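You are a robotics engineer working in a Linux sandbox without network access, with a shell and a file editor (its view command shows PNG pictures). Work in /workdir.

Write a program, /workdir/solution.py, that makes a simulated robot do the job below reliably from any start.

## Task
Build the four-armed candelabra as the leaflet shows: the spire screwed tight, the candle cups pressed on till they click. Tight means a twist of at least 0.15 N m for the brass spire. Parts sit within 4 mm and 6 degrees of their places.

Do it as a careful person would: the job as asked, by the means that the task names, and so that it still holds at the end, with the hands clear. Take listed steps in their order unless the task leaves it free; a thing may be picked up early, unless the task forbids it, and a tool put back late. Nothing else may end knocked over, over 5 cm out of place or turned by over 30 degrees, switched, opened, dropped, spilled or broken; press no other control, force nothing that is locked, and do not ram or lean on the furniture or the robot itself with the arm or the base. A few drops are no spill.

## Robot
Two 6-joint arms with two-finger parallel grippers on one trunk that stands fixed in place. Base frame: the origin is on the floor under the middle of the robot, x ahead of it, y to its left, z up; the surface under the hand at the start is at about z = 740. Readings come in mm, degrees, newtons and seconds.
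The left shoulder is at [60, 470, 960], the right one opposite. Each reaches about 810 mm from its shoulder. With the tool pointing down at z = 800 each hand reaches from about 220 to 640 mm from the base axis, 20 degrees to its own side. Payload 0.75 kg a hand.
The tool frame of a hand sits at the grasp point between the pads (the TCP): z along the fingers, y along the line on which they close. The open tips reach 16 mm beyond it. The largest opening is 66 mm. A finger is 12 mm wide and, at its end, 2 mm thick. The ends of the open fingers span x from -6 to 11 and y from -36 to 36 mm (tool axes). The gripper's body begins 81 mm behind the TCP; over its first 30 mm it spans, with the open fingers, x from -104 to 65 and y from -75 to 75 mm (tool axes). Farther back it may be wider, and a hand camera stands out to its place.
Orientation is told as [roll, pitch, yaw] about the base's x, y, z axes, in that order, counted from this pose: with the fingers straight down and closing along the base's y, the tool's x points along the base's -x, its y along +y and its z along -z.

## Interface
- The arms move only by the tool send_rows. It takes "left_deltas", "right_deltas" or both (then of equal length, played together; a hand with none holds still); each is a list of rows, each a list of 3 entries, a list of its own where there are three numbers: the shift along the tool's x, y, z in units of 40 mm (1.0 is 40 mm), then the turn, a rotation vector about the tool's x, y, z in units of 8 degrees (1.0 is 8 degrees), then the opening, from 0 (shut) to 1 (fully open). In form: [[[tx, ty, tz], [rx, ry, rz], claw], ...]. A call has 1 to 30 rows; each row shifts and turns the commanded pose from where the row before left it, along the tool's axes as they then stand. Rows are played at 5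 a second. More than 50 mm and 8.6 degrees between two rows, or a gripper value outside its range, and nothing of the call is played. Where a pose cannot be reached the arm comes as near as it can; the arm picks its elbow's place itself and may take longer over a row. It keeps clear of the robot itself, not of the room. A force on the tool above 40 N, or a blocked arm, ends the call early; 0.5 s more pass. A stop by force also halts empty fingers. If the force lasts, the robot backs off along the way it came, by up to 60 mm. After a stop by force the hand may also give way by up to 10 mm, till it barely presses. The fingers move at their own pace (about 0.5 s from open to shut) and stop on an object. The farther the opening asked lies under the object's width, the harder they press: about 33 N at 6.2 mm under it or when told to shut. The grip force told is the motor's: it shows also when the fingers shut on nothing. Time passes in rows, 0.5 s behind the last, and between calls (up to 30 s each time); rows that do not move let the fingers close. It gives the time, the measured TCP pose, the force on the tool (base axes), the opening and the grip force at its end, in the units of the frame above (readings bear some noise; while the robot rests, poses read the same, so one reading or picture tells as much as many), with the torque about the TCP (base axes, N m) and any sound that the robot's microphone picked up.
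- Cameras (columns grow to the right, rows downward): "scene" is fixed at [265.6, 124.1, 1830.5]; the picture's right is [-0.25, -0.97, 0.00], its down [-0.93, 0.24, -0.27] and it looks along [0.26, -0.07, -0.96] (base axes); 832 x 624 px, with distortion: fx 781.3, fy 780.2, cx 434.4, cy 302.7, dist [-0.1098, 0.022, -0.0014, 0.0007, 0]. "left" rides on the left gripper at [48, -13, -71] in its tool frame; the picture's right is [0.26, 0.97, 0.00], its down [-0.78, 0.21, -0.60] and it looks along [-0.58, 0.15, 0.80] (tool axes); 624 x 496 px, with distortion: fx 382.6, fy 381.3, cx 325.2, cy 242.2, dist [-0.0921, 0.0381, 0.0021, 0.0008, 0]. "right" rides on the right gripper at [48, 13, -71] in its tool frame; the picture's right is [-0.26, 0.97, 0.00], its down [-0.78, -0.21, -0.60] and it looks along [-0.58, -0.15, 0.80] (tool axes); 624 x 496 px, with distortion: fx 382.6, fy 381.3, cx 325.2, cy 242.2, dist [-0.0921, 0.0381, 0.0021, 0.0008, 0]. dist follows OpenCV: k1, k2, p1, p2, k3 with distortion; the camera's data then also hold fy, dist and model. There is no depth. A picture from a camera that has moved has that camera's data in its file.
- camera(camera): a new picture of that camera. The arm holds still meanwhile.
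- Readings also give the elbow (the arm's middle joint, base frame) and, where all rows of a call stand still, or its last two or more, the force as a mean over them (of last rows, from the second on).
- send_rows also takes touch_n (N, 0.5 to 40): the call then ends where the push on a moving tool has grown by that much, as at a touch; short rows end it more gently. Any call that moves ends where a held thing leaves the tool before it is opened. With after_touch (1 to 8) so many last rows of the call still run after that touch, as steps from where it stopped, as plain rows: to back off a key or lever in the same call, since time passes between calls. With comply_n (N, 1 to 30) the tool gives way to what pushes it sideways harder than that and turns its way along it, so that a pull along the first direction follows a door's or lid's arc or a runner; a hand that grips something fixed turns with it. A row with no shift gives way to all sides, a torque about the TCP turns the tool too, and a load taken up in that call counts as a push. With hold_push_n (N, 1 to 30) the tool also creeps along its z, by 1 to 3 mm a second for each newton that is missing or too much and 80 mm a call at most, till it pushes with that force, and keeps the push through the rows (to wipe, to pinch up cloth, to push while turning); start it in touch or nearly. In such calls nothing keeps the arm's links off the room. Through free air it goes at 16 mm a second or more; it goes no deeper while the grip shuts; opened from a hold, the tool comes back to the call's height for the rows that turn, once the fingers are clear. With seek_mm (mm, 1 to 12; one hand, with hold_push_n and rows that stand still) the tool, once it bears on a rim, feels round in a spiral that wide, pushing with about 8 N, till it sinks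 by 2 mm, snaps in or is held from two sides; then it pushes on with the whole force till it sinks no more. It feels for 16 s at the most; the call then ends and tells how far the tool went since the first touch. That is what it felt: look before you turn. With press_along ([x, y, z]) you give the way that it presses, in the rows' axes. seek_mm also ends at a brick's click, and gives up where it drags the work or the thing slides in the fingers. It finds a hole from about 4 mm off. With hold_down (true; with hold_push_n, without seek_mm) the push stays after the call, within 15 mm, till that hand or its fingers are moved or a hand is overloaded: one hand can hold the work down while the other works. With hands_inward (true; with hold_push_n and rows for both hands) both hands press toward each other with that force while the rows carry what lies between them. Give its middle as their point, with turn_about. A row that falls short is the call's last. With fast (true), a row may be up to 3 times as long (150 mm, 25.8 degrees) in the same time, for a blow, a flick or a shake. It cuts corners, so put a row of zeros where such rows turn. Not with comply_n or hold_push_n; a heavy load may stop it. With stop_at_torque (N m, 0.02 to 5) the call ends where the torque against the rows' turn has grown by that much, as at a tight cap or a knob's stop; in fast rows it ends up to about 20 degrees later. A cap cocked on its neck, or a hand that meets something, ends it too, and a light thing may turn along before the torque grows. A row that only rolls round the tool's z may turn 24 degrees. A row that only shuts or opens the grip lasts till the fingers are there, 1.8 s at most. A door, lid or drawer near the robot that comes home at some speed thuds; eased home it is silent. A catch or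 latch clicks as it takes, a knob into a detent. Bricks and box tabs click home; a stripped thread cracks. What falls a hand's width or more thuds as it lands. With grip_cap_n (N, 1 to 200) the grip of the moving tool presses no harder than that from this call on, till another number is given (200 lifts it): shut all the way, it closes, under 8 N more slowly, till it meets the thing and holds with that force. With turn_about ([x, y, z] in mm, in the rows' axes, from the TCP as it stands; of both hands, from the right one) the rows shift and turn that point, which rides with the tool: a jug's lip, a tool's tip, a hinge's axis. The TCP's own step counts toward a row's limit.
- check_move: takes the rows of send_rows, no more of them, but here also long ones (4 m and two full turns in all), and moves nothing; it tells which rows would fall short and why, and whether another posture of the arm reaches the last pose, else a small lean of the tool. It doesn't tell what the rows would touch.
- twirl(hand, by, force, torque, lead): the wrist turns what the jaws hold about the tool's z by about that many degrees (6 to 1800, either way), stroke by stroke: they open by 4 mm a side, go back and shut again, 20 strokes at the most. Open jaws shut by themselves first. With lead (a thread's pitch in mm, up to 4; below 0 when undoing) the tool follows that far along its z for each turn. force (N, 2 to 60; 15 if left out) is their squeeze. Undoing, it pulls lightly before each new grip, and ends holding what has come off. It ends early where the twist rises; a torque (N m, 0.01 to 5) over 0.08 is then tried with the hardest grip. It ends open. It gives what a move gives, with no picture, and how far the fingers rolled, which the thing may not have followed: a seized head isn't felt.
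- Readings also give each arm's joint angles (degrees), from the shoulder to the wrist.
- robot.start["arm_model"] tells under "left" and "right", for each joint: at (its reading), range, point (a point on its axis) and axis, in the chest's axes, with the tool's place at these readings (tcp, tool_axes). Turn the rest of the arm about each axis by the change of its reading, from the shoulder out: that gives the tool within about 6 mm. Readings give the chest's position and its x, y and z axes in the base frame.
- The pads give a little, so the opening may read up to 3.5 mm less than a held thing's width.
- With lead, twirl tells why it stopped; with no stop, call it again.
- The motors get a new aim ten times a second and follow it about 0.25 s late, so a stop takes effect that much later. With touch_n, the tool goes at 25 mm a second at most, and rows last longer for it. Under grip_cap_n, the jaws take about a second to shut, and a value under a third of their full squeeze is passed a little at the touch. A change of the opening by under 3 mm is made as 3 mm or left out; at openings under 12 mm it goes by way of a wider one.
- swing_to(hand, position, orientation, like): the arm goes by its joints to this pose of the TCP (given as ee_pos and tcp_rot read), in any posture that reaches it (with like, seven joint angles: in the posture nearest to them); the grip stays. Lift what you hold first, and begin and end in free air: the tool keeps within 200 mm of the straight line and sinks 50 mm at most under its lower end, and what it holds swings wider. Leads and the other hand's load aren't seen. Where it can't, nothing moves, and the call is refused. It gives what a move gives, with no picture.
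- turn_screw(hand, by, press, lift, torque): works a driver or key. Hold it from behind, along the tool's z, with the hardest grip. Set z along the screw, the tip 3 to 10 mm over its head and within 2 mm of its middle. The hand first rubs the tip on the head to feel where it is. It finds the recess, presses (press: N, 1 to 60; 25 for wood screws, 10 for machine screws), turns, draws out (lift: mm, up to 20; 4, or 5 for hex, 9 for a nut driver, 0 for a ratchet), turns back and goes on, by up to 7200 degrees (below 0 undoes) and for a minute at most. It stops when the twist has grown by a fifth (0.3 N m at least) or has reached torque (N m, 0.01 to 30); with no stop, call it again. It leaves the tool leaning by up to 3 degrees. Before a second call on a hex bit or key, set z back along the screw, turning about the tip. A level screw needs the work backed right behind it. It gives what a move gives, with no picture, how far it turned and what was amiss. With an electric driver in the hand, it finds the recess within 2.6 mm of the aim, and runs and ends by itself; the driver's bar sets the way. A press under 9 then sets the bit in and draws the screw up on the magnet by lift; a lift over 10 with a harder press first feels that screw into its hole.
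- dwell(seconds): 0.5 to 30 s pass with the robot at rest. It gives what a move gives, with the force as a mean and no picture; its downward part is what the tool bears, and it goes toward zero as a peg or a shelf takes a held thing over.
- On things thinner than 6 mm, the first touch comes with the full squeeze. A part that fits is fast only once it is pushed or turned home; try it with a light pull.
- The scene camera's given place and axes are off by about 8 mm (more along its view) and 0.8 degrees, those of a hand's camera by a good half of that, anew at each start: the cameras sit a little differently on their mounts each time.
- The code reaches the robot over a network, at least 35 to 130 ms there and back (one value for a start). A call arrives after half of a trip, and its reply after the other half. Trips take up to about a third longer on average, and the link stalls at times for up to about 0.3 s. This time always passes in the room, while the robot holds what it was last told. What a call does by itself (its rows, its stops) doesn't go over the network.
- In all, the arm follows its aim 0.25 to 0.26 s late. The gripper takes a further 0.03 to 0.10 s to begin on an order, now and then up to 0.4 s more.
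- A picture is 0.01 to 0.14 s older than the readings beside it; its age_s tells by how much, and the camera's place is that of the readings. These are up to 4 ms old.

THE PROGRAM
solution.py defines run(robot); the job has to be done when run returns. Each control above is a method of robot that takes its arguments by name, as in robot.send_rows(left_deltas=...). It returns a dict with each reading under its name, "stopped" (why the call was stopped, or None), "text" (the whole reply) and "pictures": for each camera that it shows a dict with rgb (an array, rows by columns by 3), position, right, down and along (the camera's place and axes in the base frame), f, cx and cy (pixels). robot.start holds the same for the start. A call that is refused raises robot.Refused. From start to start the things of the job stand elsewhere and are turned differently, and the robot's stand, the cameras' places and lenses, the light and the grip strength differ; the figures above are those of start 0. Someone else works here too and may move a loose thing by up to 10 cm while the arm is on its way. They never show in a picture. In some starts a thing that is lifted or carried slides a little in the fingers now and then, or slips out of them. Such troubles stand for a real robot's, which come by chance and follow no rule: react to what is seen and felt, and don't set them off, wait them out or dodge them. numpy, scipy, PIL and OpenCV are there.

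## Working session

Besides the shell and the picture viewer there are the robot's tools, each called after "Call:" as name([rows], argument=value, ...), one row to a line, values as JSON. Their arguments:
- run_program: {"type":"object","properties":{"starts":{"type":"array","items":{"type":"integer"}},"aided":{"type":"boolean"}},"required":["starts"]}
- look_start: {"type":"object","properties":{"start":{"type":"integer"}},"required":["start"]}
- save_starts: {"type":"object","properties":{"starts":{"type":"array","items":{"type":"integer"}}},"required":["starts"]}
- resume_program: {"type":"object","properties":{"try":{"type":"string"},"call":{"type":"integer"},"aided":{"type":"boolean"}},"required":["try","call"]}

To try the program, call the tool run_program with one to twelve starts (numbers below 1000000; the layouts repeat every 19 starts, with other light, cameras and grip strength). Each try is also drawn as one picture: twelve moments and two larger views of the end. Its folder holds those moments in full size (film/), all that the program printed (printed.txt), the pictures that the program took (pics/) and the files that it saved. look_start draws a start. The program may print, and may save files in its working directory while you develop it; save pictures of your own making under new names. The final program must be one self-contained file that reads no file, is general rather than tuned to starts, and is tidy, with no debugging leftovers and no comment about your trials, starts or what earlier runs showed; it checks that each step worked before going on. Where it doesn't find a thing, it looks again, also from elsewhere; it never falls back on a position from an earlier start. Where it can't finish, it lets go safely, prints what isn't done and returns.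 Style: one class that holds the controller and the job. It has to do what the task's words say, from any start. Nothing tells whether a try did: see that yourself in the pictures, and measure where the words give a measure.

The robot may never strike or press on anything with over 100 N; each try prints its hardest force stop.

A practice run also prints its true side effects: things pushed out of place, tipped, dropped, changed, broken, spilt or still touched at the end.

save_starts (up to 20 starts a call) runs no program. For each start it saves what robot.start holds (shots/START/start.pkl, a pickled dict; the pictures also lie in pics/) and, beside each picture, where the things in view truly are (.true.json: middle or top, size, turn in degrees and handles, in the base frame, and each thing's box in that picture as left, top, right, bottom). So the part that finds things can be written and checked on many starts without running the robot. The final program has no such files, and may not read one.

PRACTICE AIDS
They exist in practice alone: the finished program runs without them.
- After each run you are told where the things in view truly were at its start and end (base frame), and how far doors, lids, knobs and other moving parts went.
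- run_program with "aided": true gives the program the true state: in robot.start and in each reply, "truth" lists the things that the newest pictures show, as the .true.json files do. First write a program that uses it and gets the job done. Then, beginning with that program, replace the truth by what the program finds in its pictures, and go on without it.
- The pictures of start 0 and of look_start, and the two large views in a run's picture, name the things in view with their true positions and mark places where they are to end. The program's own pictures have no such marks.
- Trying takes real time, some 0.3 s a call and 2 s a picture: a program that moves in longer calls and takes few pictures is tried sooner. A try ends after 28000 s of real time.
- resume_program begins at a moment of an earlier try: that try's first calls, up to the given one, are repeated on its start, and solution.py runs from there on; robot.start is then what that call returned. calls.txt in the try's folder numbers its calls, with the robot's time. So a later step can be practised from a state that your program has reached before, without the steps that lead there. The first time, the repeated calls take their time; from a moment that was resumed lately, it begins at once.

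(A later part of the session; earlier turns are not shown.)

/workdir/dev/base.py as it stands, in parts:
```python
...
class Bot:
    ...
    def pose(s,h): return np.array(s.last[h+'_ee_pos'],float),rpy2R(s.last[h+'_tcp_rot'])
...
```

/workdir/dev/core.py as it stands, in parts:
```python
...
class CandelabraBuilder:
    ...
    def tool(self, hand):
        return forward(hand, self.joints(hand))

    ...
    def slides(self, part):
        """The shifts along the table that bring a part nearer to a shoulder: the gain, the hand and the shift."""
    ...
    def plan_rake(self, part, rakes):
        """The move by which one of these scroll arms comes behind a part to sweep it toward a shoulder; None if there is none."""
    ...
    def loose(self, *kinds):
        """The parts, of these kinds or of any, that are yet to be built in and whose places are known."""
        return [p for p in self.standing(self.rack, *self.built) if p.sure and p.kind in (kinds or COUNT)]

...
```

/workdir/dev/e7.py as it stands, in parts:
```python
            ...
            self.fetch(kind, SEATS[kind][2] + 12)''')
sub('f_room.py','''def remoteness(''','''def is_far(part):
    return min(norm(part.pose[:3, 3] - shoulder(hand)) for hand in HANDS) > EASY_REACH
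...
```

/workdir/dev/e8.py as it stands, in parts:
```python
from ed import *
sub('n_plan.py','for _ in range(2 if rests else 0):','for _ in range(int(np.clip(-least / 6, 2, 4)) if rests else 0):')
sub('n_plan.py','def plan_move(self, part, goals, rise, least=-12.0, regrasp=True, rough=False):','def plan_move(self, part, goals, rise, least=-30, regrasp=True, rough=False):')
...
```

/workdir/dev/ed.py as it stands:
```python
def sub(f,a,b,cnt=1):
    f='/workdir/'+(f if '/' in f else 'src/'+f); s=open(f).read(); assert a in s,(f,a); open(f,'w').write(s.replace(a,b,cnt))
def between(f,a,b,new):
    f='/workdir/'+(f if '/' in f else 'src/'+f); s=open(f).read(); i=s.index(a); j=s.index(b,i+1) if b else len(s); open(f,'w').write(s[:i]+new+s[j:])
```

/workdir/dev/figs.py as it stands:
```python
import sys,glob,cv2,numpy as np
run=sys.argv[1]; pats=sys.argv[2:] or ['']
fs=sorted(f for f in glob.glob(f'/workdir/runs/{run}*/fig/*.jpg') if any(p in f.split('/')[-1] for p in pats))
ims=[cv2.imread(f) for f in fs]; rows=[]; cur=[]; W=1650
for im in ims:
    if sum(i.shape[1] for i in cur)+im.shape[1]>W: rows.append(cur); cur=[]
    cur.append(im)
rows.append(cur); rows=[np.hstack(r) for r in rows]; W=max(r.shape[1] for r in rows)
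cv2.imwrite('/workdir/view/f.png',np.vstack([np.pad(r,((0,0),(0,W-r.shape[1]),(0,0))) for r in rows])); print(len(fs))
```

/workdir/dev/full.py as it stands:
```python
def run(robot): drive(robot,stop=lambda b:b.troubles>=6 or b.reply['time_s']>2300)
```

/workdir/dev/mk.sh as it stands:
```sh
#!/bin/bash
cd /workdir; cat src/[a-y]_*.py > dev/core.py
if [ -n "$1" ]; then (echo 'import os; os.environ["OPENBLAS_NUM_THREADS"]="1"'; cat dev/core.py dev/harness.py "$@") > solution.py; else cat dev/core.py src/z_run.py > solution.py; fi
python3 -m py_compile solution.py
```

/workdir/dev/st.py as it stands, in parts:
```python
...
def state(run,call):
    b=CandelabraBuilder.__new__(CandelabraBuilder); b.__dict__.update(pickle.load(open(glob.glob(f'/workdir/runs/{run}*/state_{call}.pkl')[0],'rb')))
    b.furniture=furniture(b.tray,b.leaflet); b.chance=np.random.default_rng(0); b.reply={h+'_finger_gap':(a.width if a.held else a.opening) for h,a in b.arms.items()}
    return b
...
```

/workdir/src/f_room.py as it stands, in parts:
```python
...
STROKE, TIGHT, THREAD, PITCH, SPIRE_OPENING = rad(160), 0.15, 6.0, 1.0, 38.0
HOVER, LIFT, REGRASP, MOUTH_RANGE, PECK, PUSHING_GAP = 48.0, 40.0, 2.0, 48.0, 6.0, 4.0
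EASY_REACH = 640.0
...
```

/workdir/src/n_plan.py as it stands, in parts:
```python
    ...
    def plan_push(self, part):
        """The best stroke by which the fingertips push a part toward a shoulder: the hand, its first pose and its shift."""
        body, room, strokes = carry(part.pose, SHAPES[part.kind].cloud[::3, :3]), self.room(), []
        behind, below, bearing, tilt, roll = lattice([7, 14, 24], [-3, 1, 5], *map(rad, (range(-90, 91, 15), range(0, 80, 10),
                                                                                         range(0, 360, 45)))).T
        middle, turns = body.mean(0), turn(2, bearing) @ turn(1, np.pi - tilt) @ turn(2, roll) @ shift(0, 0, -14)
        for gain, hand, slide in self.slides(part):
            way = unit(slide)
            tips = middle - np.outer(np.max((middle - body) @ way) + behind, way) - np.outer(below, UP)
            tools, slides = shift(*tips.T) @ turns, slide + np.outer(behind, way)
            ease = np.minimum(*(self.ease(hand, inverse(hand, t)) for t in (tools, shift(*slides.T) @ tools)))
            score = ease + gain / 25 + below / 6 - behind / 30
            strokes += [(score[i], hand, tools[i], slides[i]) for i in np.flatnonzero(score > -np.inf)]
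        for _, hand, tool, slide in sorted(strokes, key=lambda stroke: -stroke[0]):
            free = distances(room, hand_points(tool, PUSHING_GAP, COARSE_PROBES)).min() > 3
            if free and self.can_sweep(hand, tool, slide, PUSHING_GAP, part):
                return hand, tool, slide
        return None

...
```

```bash
cd /workdir && cut -c1-220 runs/034_start24/log.txt | head -90
```

```text
[259] take arm [538. 346. 760.] left tilt 46 at [-5.  5.  7.] w 13.1 score -1.2 seat t=9
[266]   refit arm [0.82, 0.83, 0.88] [-1.  -0.8  0.6][0.3 0.9 0.2] low 2.0
[269]   gripped 14.7
[271]   held arm gap 14.7 moved 1.9 sup 0.27/141 max 0.29  [ 0.8 -0.1 -0. ][ 0.  -1.8  0.4]
[273]   held arm gap 14.7 moved 1.6 sup 0.23/138 max 0.23  [ 0.9  0.1 -1.3][-0.5  0.2 -0.4]
[273] SHOVE spire [696.  93. 752.] left [  2.4 140.    0.1] 52
[282]   set down [361. 308. 754.] tool 39 lean 50
[284]   held arm gap 14.7 moved 11.5 sup 0.24/156 max 0.27  [-0.3 -0.2  1.2][-0.3 -9.2  0.6]
[286]   held arm gap 14.7 moved 10.9 sup 0.30/316 max 0.31  [-1.  -0.6  1.4][ 0.3 -8.8  0.7]
[286] TROUBLE the arm has shifted in the fingers | advance put_aside set_down set_down check_slip
[286]   set down [353. 313. 754.] tool 44 lean 50
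[288]   held arm gap 14.7 moved 2.4 sup 0.26/157 max 0.29  [0.3 0.2 0.5][-0.9 -1.  -0. ]
[290]   let go gap 14.7
[293] STOCK 2
[328] search 15 (0.7,) 8s arm[351 312 747] spire[672 180 751] missing {}
[330] SHOVE spire [672. 180. 751.] left [  2.5 147.   -0.1] 40
[340] STOCK 2
[375] search 15 (0.7,) 8s spire[698 197 751] missing {}
[375] take spire [698. 197. 751.] left tilt 35 at [-11.  -4.   9.] w 22.0 score -5.6 rest t=218
[379]   refit spire [0.52, 0.52, 0.55] [-0.6  0.8  0.3][-0.5 -0.1  2.2] low 0.5
[383]   gripped 22.9
[384]    STOP send_rows stopped in row 6 (left hand): the held thing left the tool; the commanded pose is now the measured one
[384] TROUBLE the spire has slipped out | advance fetch lift moved lose
[384] STOCK 1
[401] search 7 (0.75,) 4s missing {'spire': 1}
[435] search 15 (0.7,) 6s spire[709 207 752] missing {}
[438] SHOVE spire [709. 207. 752.] left [  2.6 154.    0.1] 40
[448] STOCK 2
[482] search 15 (0.7,) 7s spire[725 274 752] missing {}
[482] take spire [725. 274. 752.] left tilt 39 at [-8.  3. 35.] w 17.9 score -2.3 rest t=404
[486]   refit spire [0.7, 0.7, 0.93] [-1.1  0.1  1.7][-0.2 -0.1 -0.3] low 1.9
[489]   gripped 18.5
[491]   held spire gap 18.5 moved 3.2 sup 0.38/183 max 0.38  [ 1.8 -0.2  0.8][-1.   2.3  2.7]
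[491]   set down [470.   0. 751.] tool 62 lean 0
[493]   held spire gap 18.5 moved 0.6 sup 0.42/183 max 0.46  [0.  0.  0.5][ 0.1 -0.2 -0.2]
[495]   let go gap 18.5
[498] take spire [471.  -1. 751.] left tilt 20 at [-6.  2. 34.] w 17.5 score 3.6 rest t=443
[504]   refit spire [0.68, 0.68, 0.6] [-0.4 -0.1  2.3][-6.8 -1.7 -0. ] low 1.3
[506]   refit spire [0.58, 0.62, 1.2] [ 0.4 -1.6  0.1][ 7.4  2.3 -0. ] low 2.4
[509]   refit spire [0.53, 0.53, 0.95] [ 0.6 -0.5 -0.2][ 1.  -0.2 -0. ] low 2.1
[512]   gripped 18.5
[514]   held spire gap 18.5 moved 7.8 sup 0.36/92 max 0.49 SWITCH 0.49/97 [ 2.6  1.6 -5.2][ 3.4 -4.   1.7]
[516]   held spire gap 18.5 moved 3.9 sup 0.37/193 max 0.45  [2.1 1.  1.6][ 1.1  2.6 -1. ]
[516]   set down [ 290. -180.  738.] tool 23 lean 0
[518]   held spire gap 18.5 moved 7.2 sup 0.23/95 max 0.38 SWITCH 0.38/95 [ 0.2  0.6 -5.7][-0.6 -5.8 -5.4]
[521]   held spire gap 18.5 moved 3.8 sup 0.31/184 max 0.33  [-2.3 -0.5 -1.5][ 0.4 -2.1 -0.1]
[523]   let go gap 18.5
[526] take spire [ 291. -181.  738.] right tilt 0 at [ 0. -0. 21.] w 22.4 score 0.8 seat t=504
[533]   refit spire [0.58, 0.55, 0.41] [-0.4 -0.2  3.8][-1.2 -2.4 -0. ] low 3.4
[535]   refit spire [0.51, 0.52, 0.89] [-0.2  0.1 -0.3][0.4 0.7 0. ] low 3.3
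[538]   gripped 22.7
[540]   held spire gap 22.7 moved 1.0 sup 0.26/102 max 0.30  [-0.4  0.4 -0.5][ 0.1 -1.3 -0.4]
[545]   held spire gap 22.7 moved 1.1 sup 0.38/175 max 0.39  [-0.3  0.2  0.9][-0.3  0.1 -0.3]
[545]   work sup 0.25 0.25 n 553  [-1.5 -0.9  1.1][ 0.  -0.1 -0.3] slack [1.3 0.7 0.6]
[545]   sight seat 0.30/324 [-0.5  0.5  1.1][ 0.1 -0.1 -0. ] held 0.30/273 [-0.   0.2 -0.1][-0.4 -0.1 -0.3] at [ 1.4 -0.9 12.3]
[549]   held spire gap 22.7 moved 0.2 sup 0.38/171 max 0.38  [ 0.   0.1 -0.2][-0.1 -0.2 -0.1]
[549]   work sup 0.24 0.25 n 536  [0.  0.1 0.4][ 0.  -0.1 -0.1] slack [0.9 0.3 0.8]
[549]   sight seat 0.30/318 [-0.5  0.4  0.8][ 0.1 -0.1 -0. ] held 0.31/272 [ 0.1  0.1 -0.2][ 0.  -0.3 -0.2] at [-0.1  0.1  5.6]
[555]   held spire gap 22.7 moved 0.2 sup 0.36/171 max 0.36  [-0.1 -0.   0.1][0.1 0.2 0. ]
[555]   work sup 0.24 0.25 n 532  [ 0.1 -0.1  0.1][ 0.  -0.1 -0.1] slack [0.7 0.3 0.8]
[555]   sight seat 0.30/285 [-0.4  0.4  0.9][ 0.1  0.  -0. ] held 0.28/269 [ 0.  -0.1 -0.1][-0.1  0.2  0.1] at [-0.1 -1.2 -1.8]
[555]   WITHDRAW 17
[558]   held spire gap 22.7 moved 0.2 sup 0.38/170 max 0.40  [ 0.1  0.1 -0. ][ 0.1 -0.1 -0.1]
[558]   work sup 0.24 0.25 n 535  [-0.1 -0.3  0.2][ 0.  -0.1 -0. ] slack [0.8 0.6 0.9]
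[558]   sight seat 0.30/304 [-0.5  0.4  0.7][ 0.2  0.  -0. ] held 0.32/272 [ 0.2  0.1 -0.3][-0.2  0.  -0.2] at [0.3 0.4 1.7]
[563]   held spire gap 22.7 moved 0.3 sup 0.38/170 max 0.38  [-0.2  0.   0.2][ 0.1 -0.2 -0. ]
[563]   work sup 0.24 0.24 n 528  [-0.2  0.1  0.1][ 0. -0. -0.] slack [1.  0.5 1.1]
[563]   sight seat 0.28/284 [-0.5  0.5  0.6][ 0. -0.  0.] held 0.31/271 [ 0.1 -0.  -0.2][ 0.  -0.1  0. ] at [ 0.5 -1.7 -4.2]
[563]   ENTERED
[564]   slide 12 [ 0.5 -1.7  7.8] [ 0.2 -1.6  5.8]
[566]   held spire gap 22.7 moved 0.4 sup 0.36/175 max 0.38  [-0.  -0.   0.3][-0.  -0.3  0.1]
[566]   HOME [ 0.4 -1.2  6.1]
[573]   work sup 0.19 0.19 n 324  [-0.3  0.9 -1.1][-0.  -0.  -0.4] slack
[584]   work sup 0.23 0.23 n 329  [ 0.   0.1 -0.5][-0.1 -0.  -0.1] slack
[596]   work sup 0.23 0.24 n 319  [-0.   0.1 -0.3][-0.1 -0.  -0.1] slack
[606]   work sup 0.22 0.22 n 317  [ 0.3 -0.1  0.2][-0.1 -0.  -0.1] slack
[616]   work sup 0.23 0.23 n 323  [-0.2  0.2 -0.3][-0.1 -0.  -0. ] slack
[627]   work sup 0.24 0.23 n 315  [-0.1  0.2 -0.2][-0.1 -0.   0.1] slack
[636]   work sup 0.22 0.23 n 323  [-0.3  0.1  0. ][-0.  -0.1 -0.4] slack
[640]    STOP send_rows stopped in row 28 (right hand): the torque grew by the amount asked; the commanded pose is now the measured one
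[645]   work sup 0.23 0.22 n 323  [-0.2  1.5  0. ][ 0. -0. -1.] slack
[658]   work sup 0.23 0.23 n 310  [ 0.3  0.3 -0.1][-0.  -0.  -0.3] slack
[670]   work sup 0.22 0.21 n 314  [-0.1  0.   0.3][-0.  -0.1 -0.2] slack
[684]   work sup 0.23 0.22 n 322  [ 0.2 -0.1  0.1][-0. -0.  0.] slack
[697]   work sup 0.24 0.21 n 306  [-0.3  0.2 -0.3][ 0. -0.  0.] slack
[709]   work sup 0.21 0.20 n 313  [ 0.4 -0.3  0.1][ 0. -0.  0.] slack
[721]   twists -0.09 -0.1 -0.11 -0.11 -0.11 -0.07 -0.14 -0.11 0.19 0.2 0.19 0.2 -0.09 0.15 0.17 0.28 0.28 -0.08 0.3 0.33 0.23 0.26 -0.12 0.26 0.24 0.22 0.19 -0.1 0.24 0.18 0.21 0.29 -0.09 0.32 0.33 0.29 0.25
[723]   work sup 0.29 0.29 n 236  [-0.1 -0.1 -0.4][ 0.  -0.   0.1] slack [0. 0. 0.]
[723]   SEATED spire 7.6 sup 0.39/227 fill 0.98 [1.5 0.3 7.6][-0.2  1.   0. ]
[726]   work sup 0.30 0.29 n 328  [-0.1 -0.   0.4][-0.  0. -0.] slack [0. 0. 0.] [ 0.9  0.  -0.7]
```

View /workdir/runs/034_start24/film.png

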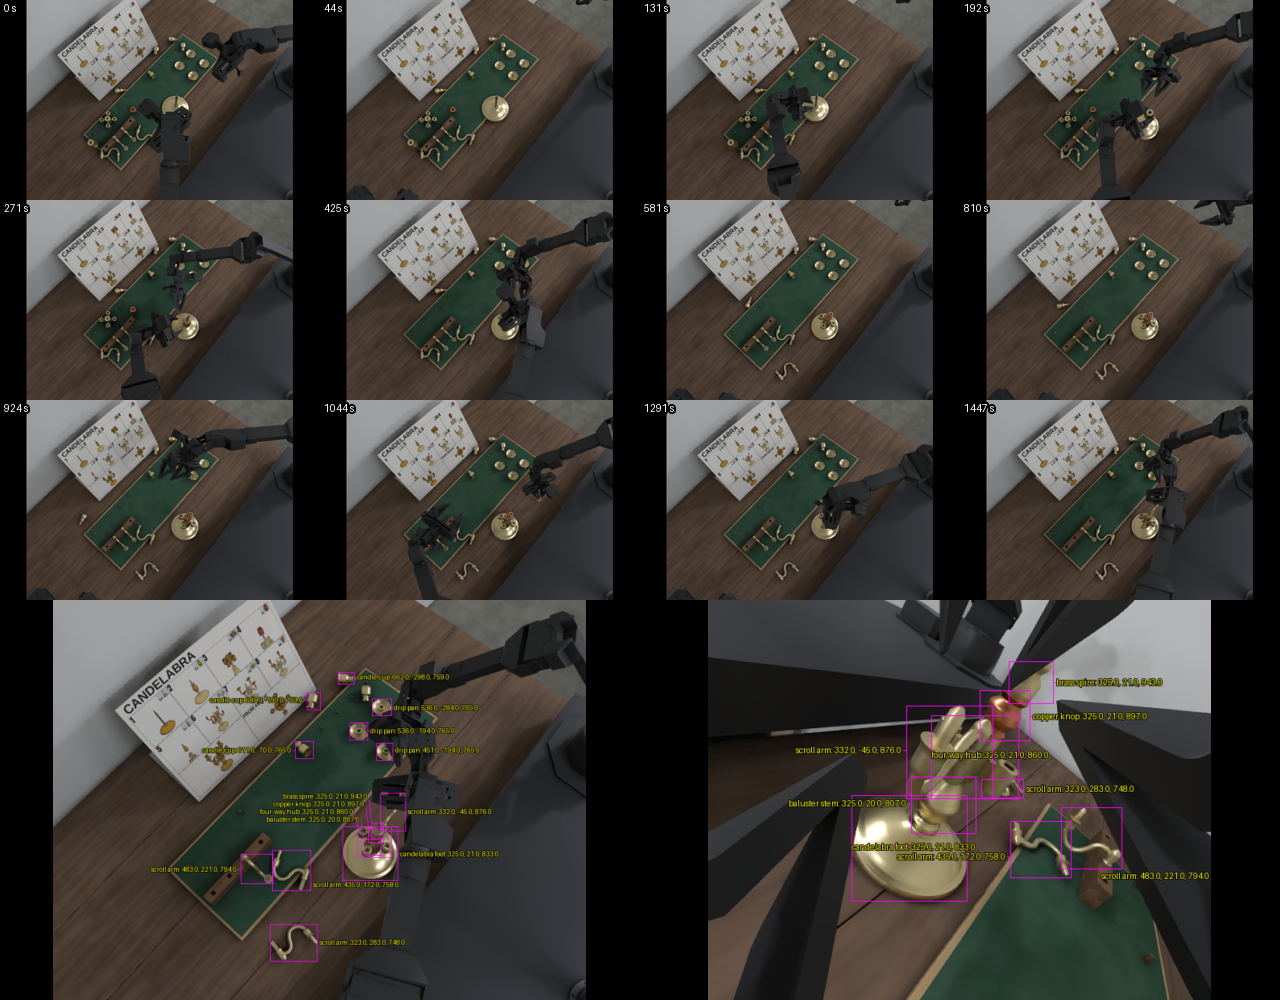

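```bash
cd /workdir && cut -c1-220 runs/034_start24/log.txt | tail -n +88 | head -40; python3 dev/figs.py 034_start24 seated_spire
```

```text
[723]   work sup 0.29 0.29 n 236  [-0.1 -0.1 -0.4][ 0.  -0.   0.1] slack [0. 0. 0.]
[723]   SEATED spire 7.6 sup 0.39/227 fill 0.98 [1.5 0.3 7.6][-0.2  1.   0. ]
[726]   work sup 0.30 0.29 n 328  [-0.1 -0.   0.4][-0.  0. -0.] slack [0. 0. 0.] [ 0.9  0.  -0.7]
[726]   SEATED spire 2.0 sup 0.26/430 fill 0.98 [ 0.4 -0.   2. ][-0.4 -0.6 -0. ]
[726] take arm [532. 262. 785.] left tilt 17 at [72. -0. 23.] w 16.5 score -0.7 seat t=896
[732]   refit arm [0.68, 0.69, 0.64] [-0.2  0.2  0.4][-0.4 -0.5  0.3] low 12.5
[735]   gripped 15.0
[737]   held arm gap 15.0 moved 2.5 sup 0.28/120 max 0.28  [ 0.3 -0.1  0.8][ 0.6 -0.8 -0.4]
[742]   held arm gap 15.0 moved 3.1 sup 0.24/231 max 0.28  [-0.8  0.2  0.7][ 0.5 -1.3  0.5]
[742]   work sup 0.29 0.30 n 252  [ 2.4 -0.6 -0.2][ 0.  -0.   0.1] slack [-1.1 -0.2 -0.4]
[742]   sight seat 0.29/173 [0.4 0.  0. ][-0.1  0.   0.1] held 0.26/344 [-0.2  0.2  0.5][ 0.2  0.2 -0.1] at [5.3 1.9 9.5]
[745]   held arm gap 15.0 moved 1.3 sup 0.27/217 max 0.29  [-0.  -0.   0.3][-0.7  0.9  0.1]
[745]   work sup 0.28 0.27 n 238  [ 0.6 -0.1 -0.4][ 0.  -0.   0.1] slack [-1.7 -0.3 -0.7]
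[745]   sight seat 0.29/159 [0.5 0.1 0.1][-0.1 -0.  -0. ] held 0.30/322 [ 0.2 -0.2 -0.2][-0.5  0.7  0.2] at [-0.9 -0.2  7.2]
[751]   held arm gap 15.0 moved 1.4 sup 0.27/212 max 0.27  [-0.2  0.2 -0.3][ 1.  -0.5  0.4]
[751]   work sup 0.26 0.26 n 214  [-0.8 -0.5 -0.1][ 0.  -0.   0.1] slack [-0.9 -0.1 -0.6]
[751]   sight seat 0.26/137 [ 0.1  0.2 -0.1][ 0. -0. -0.] held 0.28/322 [-0.   0.1  0.2][ 0.4 -0.4  0.4] at [ 2.9  0.8 -7.2]
[751]   ENTERED
[753]   slide 22.0 [ 2.9  0.8 14.8] [2.2 0.9 7.6] [2.4 0.7 0.6]
[755]   held arm gap 15.0 moved 1.1 sup 0.25/189 max 0.25  [-0.2  0.   0. ][-0.4 -0.7 -0.7]
[755]   HOME [ 3.2 -0.4 -0.2]
[755]   let go gap 15.0
[760]   work sup 0.27 0.26 n 246  [ 0.6 -0.2  0.4][ 0.  -0.   0.1] slack [-1.5  0.5 -0.1]
[760]   SEATED arm 0.2 sup 0.25/458 fill 0.96 [ 0.7 -2.1 -0.2][ 1.6  0.3 -0.6]
[760] END built 6 faults [] t=967 cpu=140
2
```

View /workdir/view/f.png

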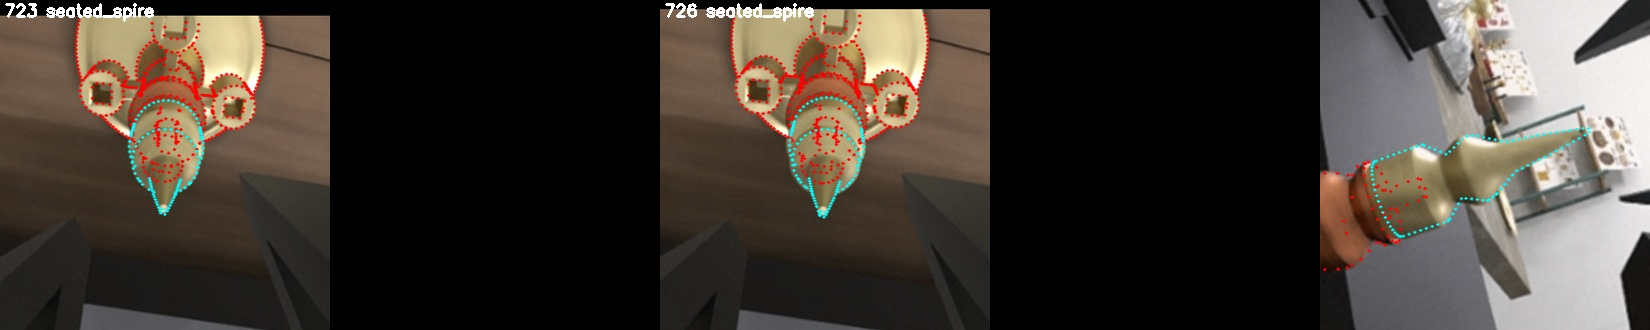

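```bash
cd /workdir && cat > dev/e9.py <<'E'
from ed import *
sub('n_plan.py','score = ease + gain / 25 + below / 6 - behind / 30','score = ease + gain / 25 + below / 6 - behind / 30 - 2 * np.abs(tools[:, :3, 1] @ way)')
sub('f_room.py','48.0, 6.0, 4.0','48.0, 6.0, 13.0')
E
cd dev && python3 e9.py && cd .. && bash dev/mk.sh && cat > dev/t_r8.py <<'E'
from st import *
for call in (328,435):
    b=state('034_start24',call); p=b.loose('spire')[0]; h,tool,slide=b.plan_push(p); print(p.pose[:3,2:].T.round(2),h,tool[:3].round(2),slide)
E
cd dev && python3 t_r8.py; cd ..; echo "def run(robot): drive(robot,stop=lambda b:b.troubles>=8 or b.reply['time_s']>3200)" > dev/full.py; bash dev/mk.sh dev/full.py
```

```text
Traceback (most recent call last):
  File "/workdir/dev/t_r8.py", line 3, in <module>
    b=state('034_start24',call); p=b.loose('spire')[0]; h,tool,slide=b.plan_push(p); print(p.pose[:3,2:].T.round(2),h,tool[:3].round(2),slide)
                                                        ^^^^^^^^^^^^
TypeError: cannot unpack non-iterable NoneType object
```

```bash
cd /workdir/dev && cat > t_r8.py <<'E'
from st import *
import core
for call in (328,435):
  for gap in (4,8,10,13):
    core.PUSHING_GAP=gap
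    b=state('034_start24',call); p=b.loose('spire')[0]; r=b.plan_push(p); print(call,gap,p.pose[:3,2:].T.round(2).tolist(),r and (r[0],r[1][:3].T.round(2).tolist(),r[2]))
  print([ (h,s.round()) for g,h,s in b.slides(p)])
  m=b.plan_rake(p,b.loose('arm')); print(m and m.slide)
E
python3 t_r8.py
```

```text
328 4 [[0.36, -0.93, -0.01], [672.16, 179.98, 751.18]] ('left', [[0.12, 0.88, -0.45], [0.88, 0.12, 0.45], [0.45, -0.45, -0.77], [671.54, 125.58, 764.81]], array([  2.5, 147. ,  -0.1]))
328 8 [[0.36, -0.93, -0.01], [672.16, 179.98, 751.18]] None
328 10 [[0.36, -0.93, -0.01], [672.16, 179.98, 751.18]] None
328 13 [[0.36, -0.93, -0.01], [672.16, 179.98, 751.18]] None
[('left', array([  2., 140.,  -0.])), ('left', array([ 1., 80., -0.])), ('left', array([ 1., 40., -0.])), ('right', array([  -2., -140.,    0.])), ('right', array([ -1., -80.,   0.])), ('right', array([ -1., -40.,   0.])), ('right', array([ 19., -78.,   0.])), ('right', array([ 10., -39.,   0.])), ('right', array([ 19., -35.,   0.]))]
[  2.3 140.   -0.1]
435 4 [[-0.56, -0.82, -0.09], [709.49, 207.14, 751.65]] ('left', [[-0.26, -0.97, 0.0], [-0.74, 0.2, -0.64], [0.62, -0.17, -0.77], [689.78, 147.64, 759.6]], array([  2.6, 154. ,   0.1]))
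435 8 [[-0.56, -0.82, -0.09], [709.49, 207.14, 751.65]] ('left', [[-0.26, -0.97, 0.0], [-0.74, 0.2, -0.64], [0.62, -0.17, -0.77], [689.78, 147.64, 759.6]], array([  2.6, 154. ,   0.1]))
435 10 [[-0.56, -0.82, -0.09], [709.49, 207.14, 751.65]] ('left', [[0.12, -0.88, 0.45], [-0.82, -0.34, -0.45], [0.56, -0.32, -0.77], [690.68, 149.81, 759.6]], array([  2.6, 154. ,   0.1]))
435 13 [[-0.56, -0.82, -0.09], [709.49, 207.14, 751.65]] ('left', [[0.12, -0.88, 0.45], [-0.82, -0.34, -0.45], [0.56, -0.32, -0.77], [690.68, 149.81, 759.6]], array([  2.6, 154. ,   0.1]))
[('left', array([  2., 140.,   0.])), ('left', array([ 1., 80.,  0.])), ('left', array([ 1., 40.,  0.])), ('left', array([-10.,  39.,   0.])), ('right', array([-11., -38.,  -0.])), ('right', array([  -2., -140.,   -0.])), ('right', array([ -1., -80.,  -0.])), ('right', array([ -1., -40.,  -0.]))]
[  2.3 140.    0.1]
```

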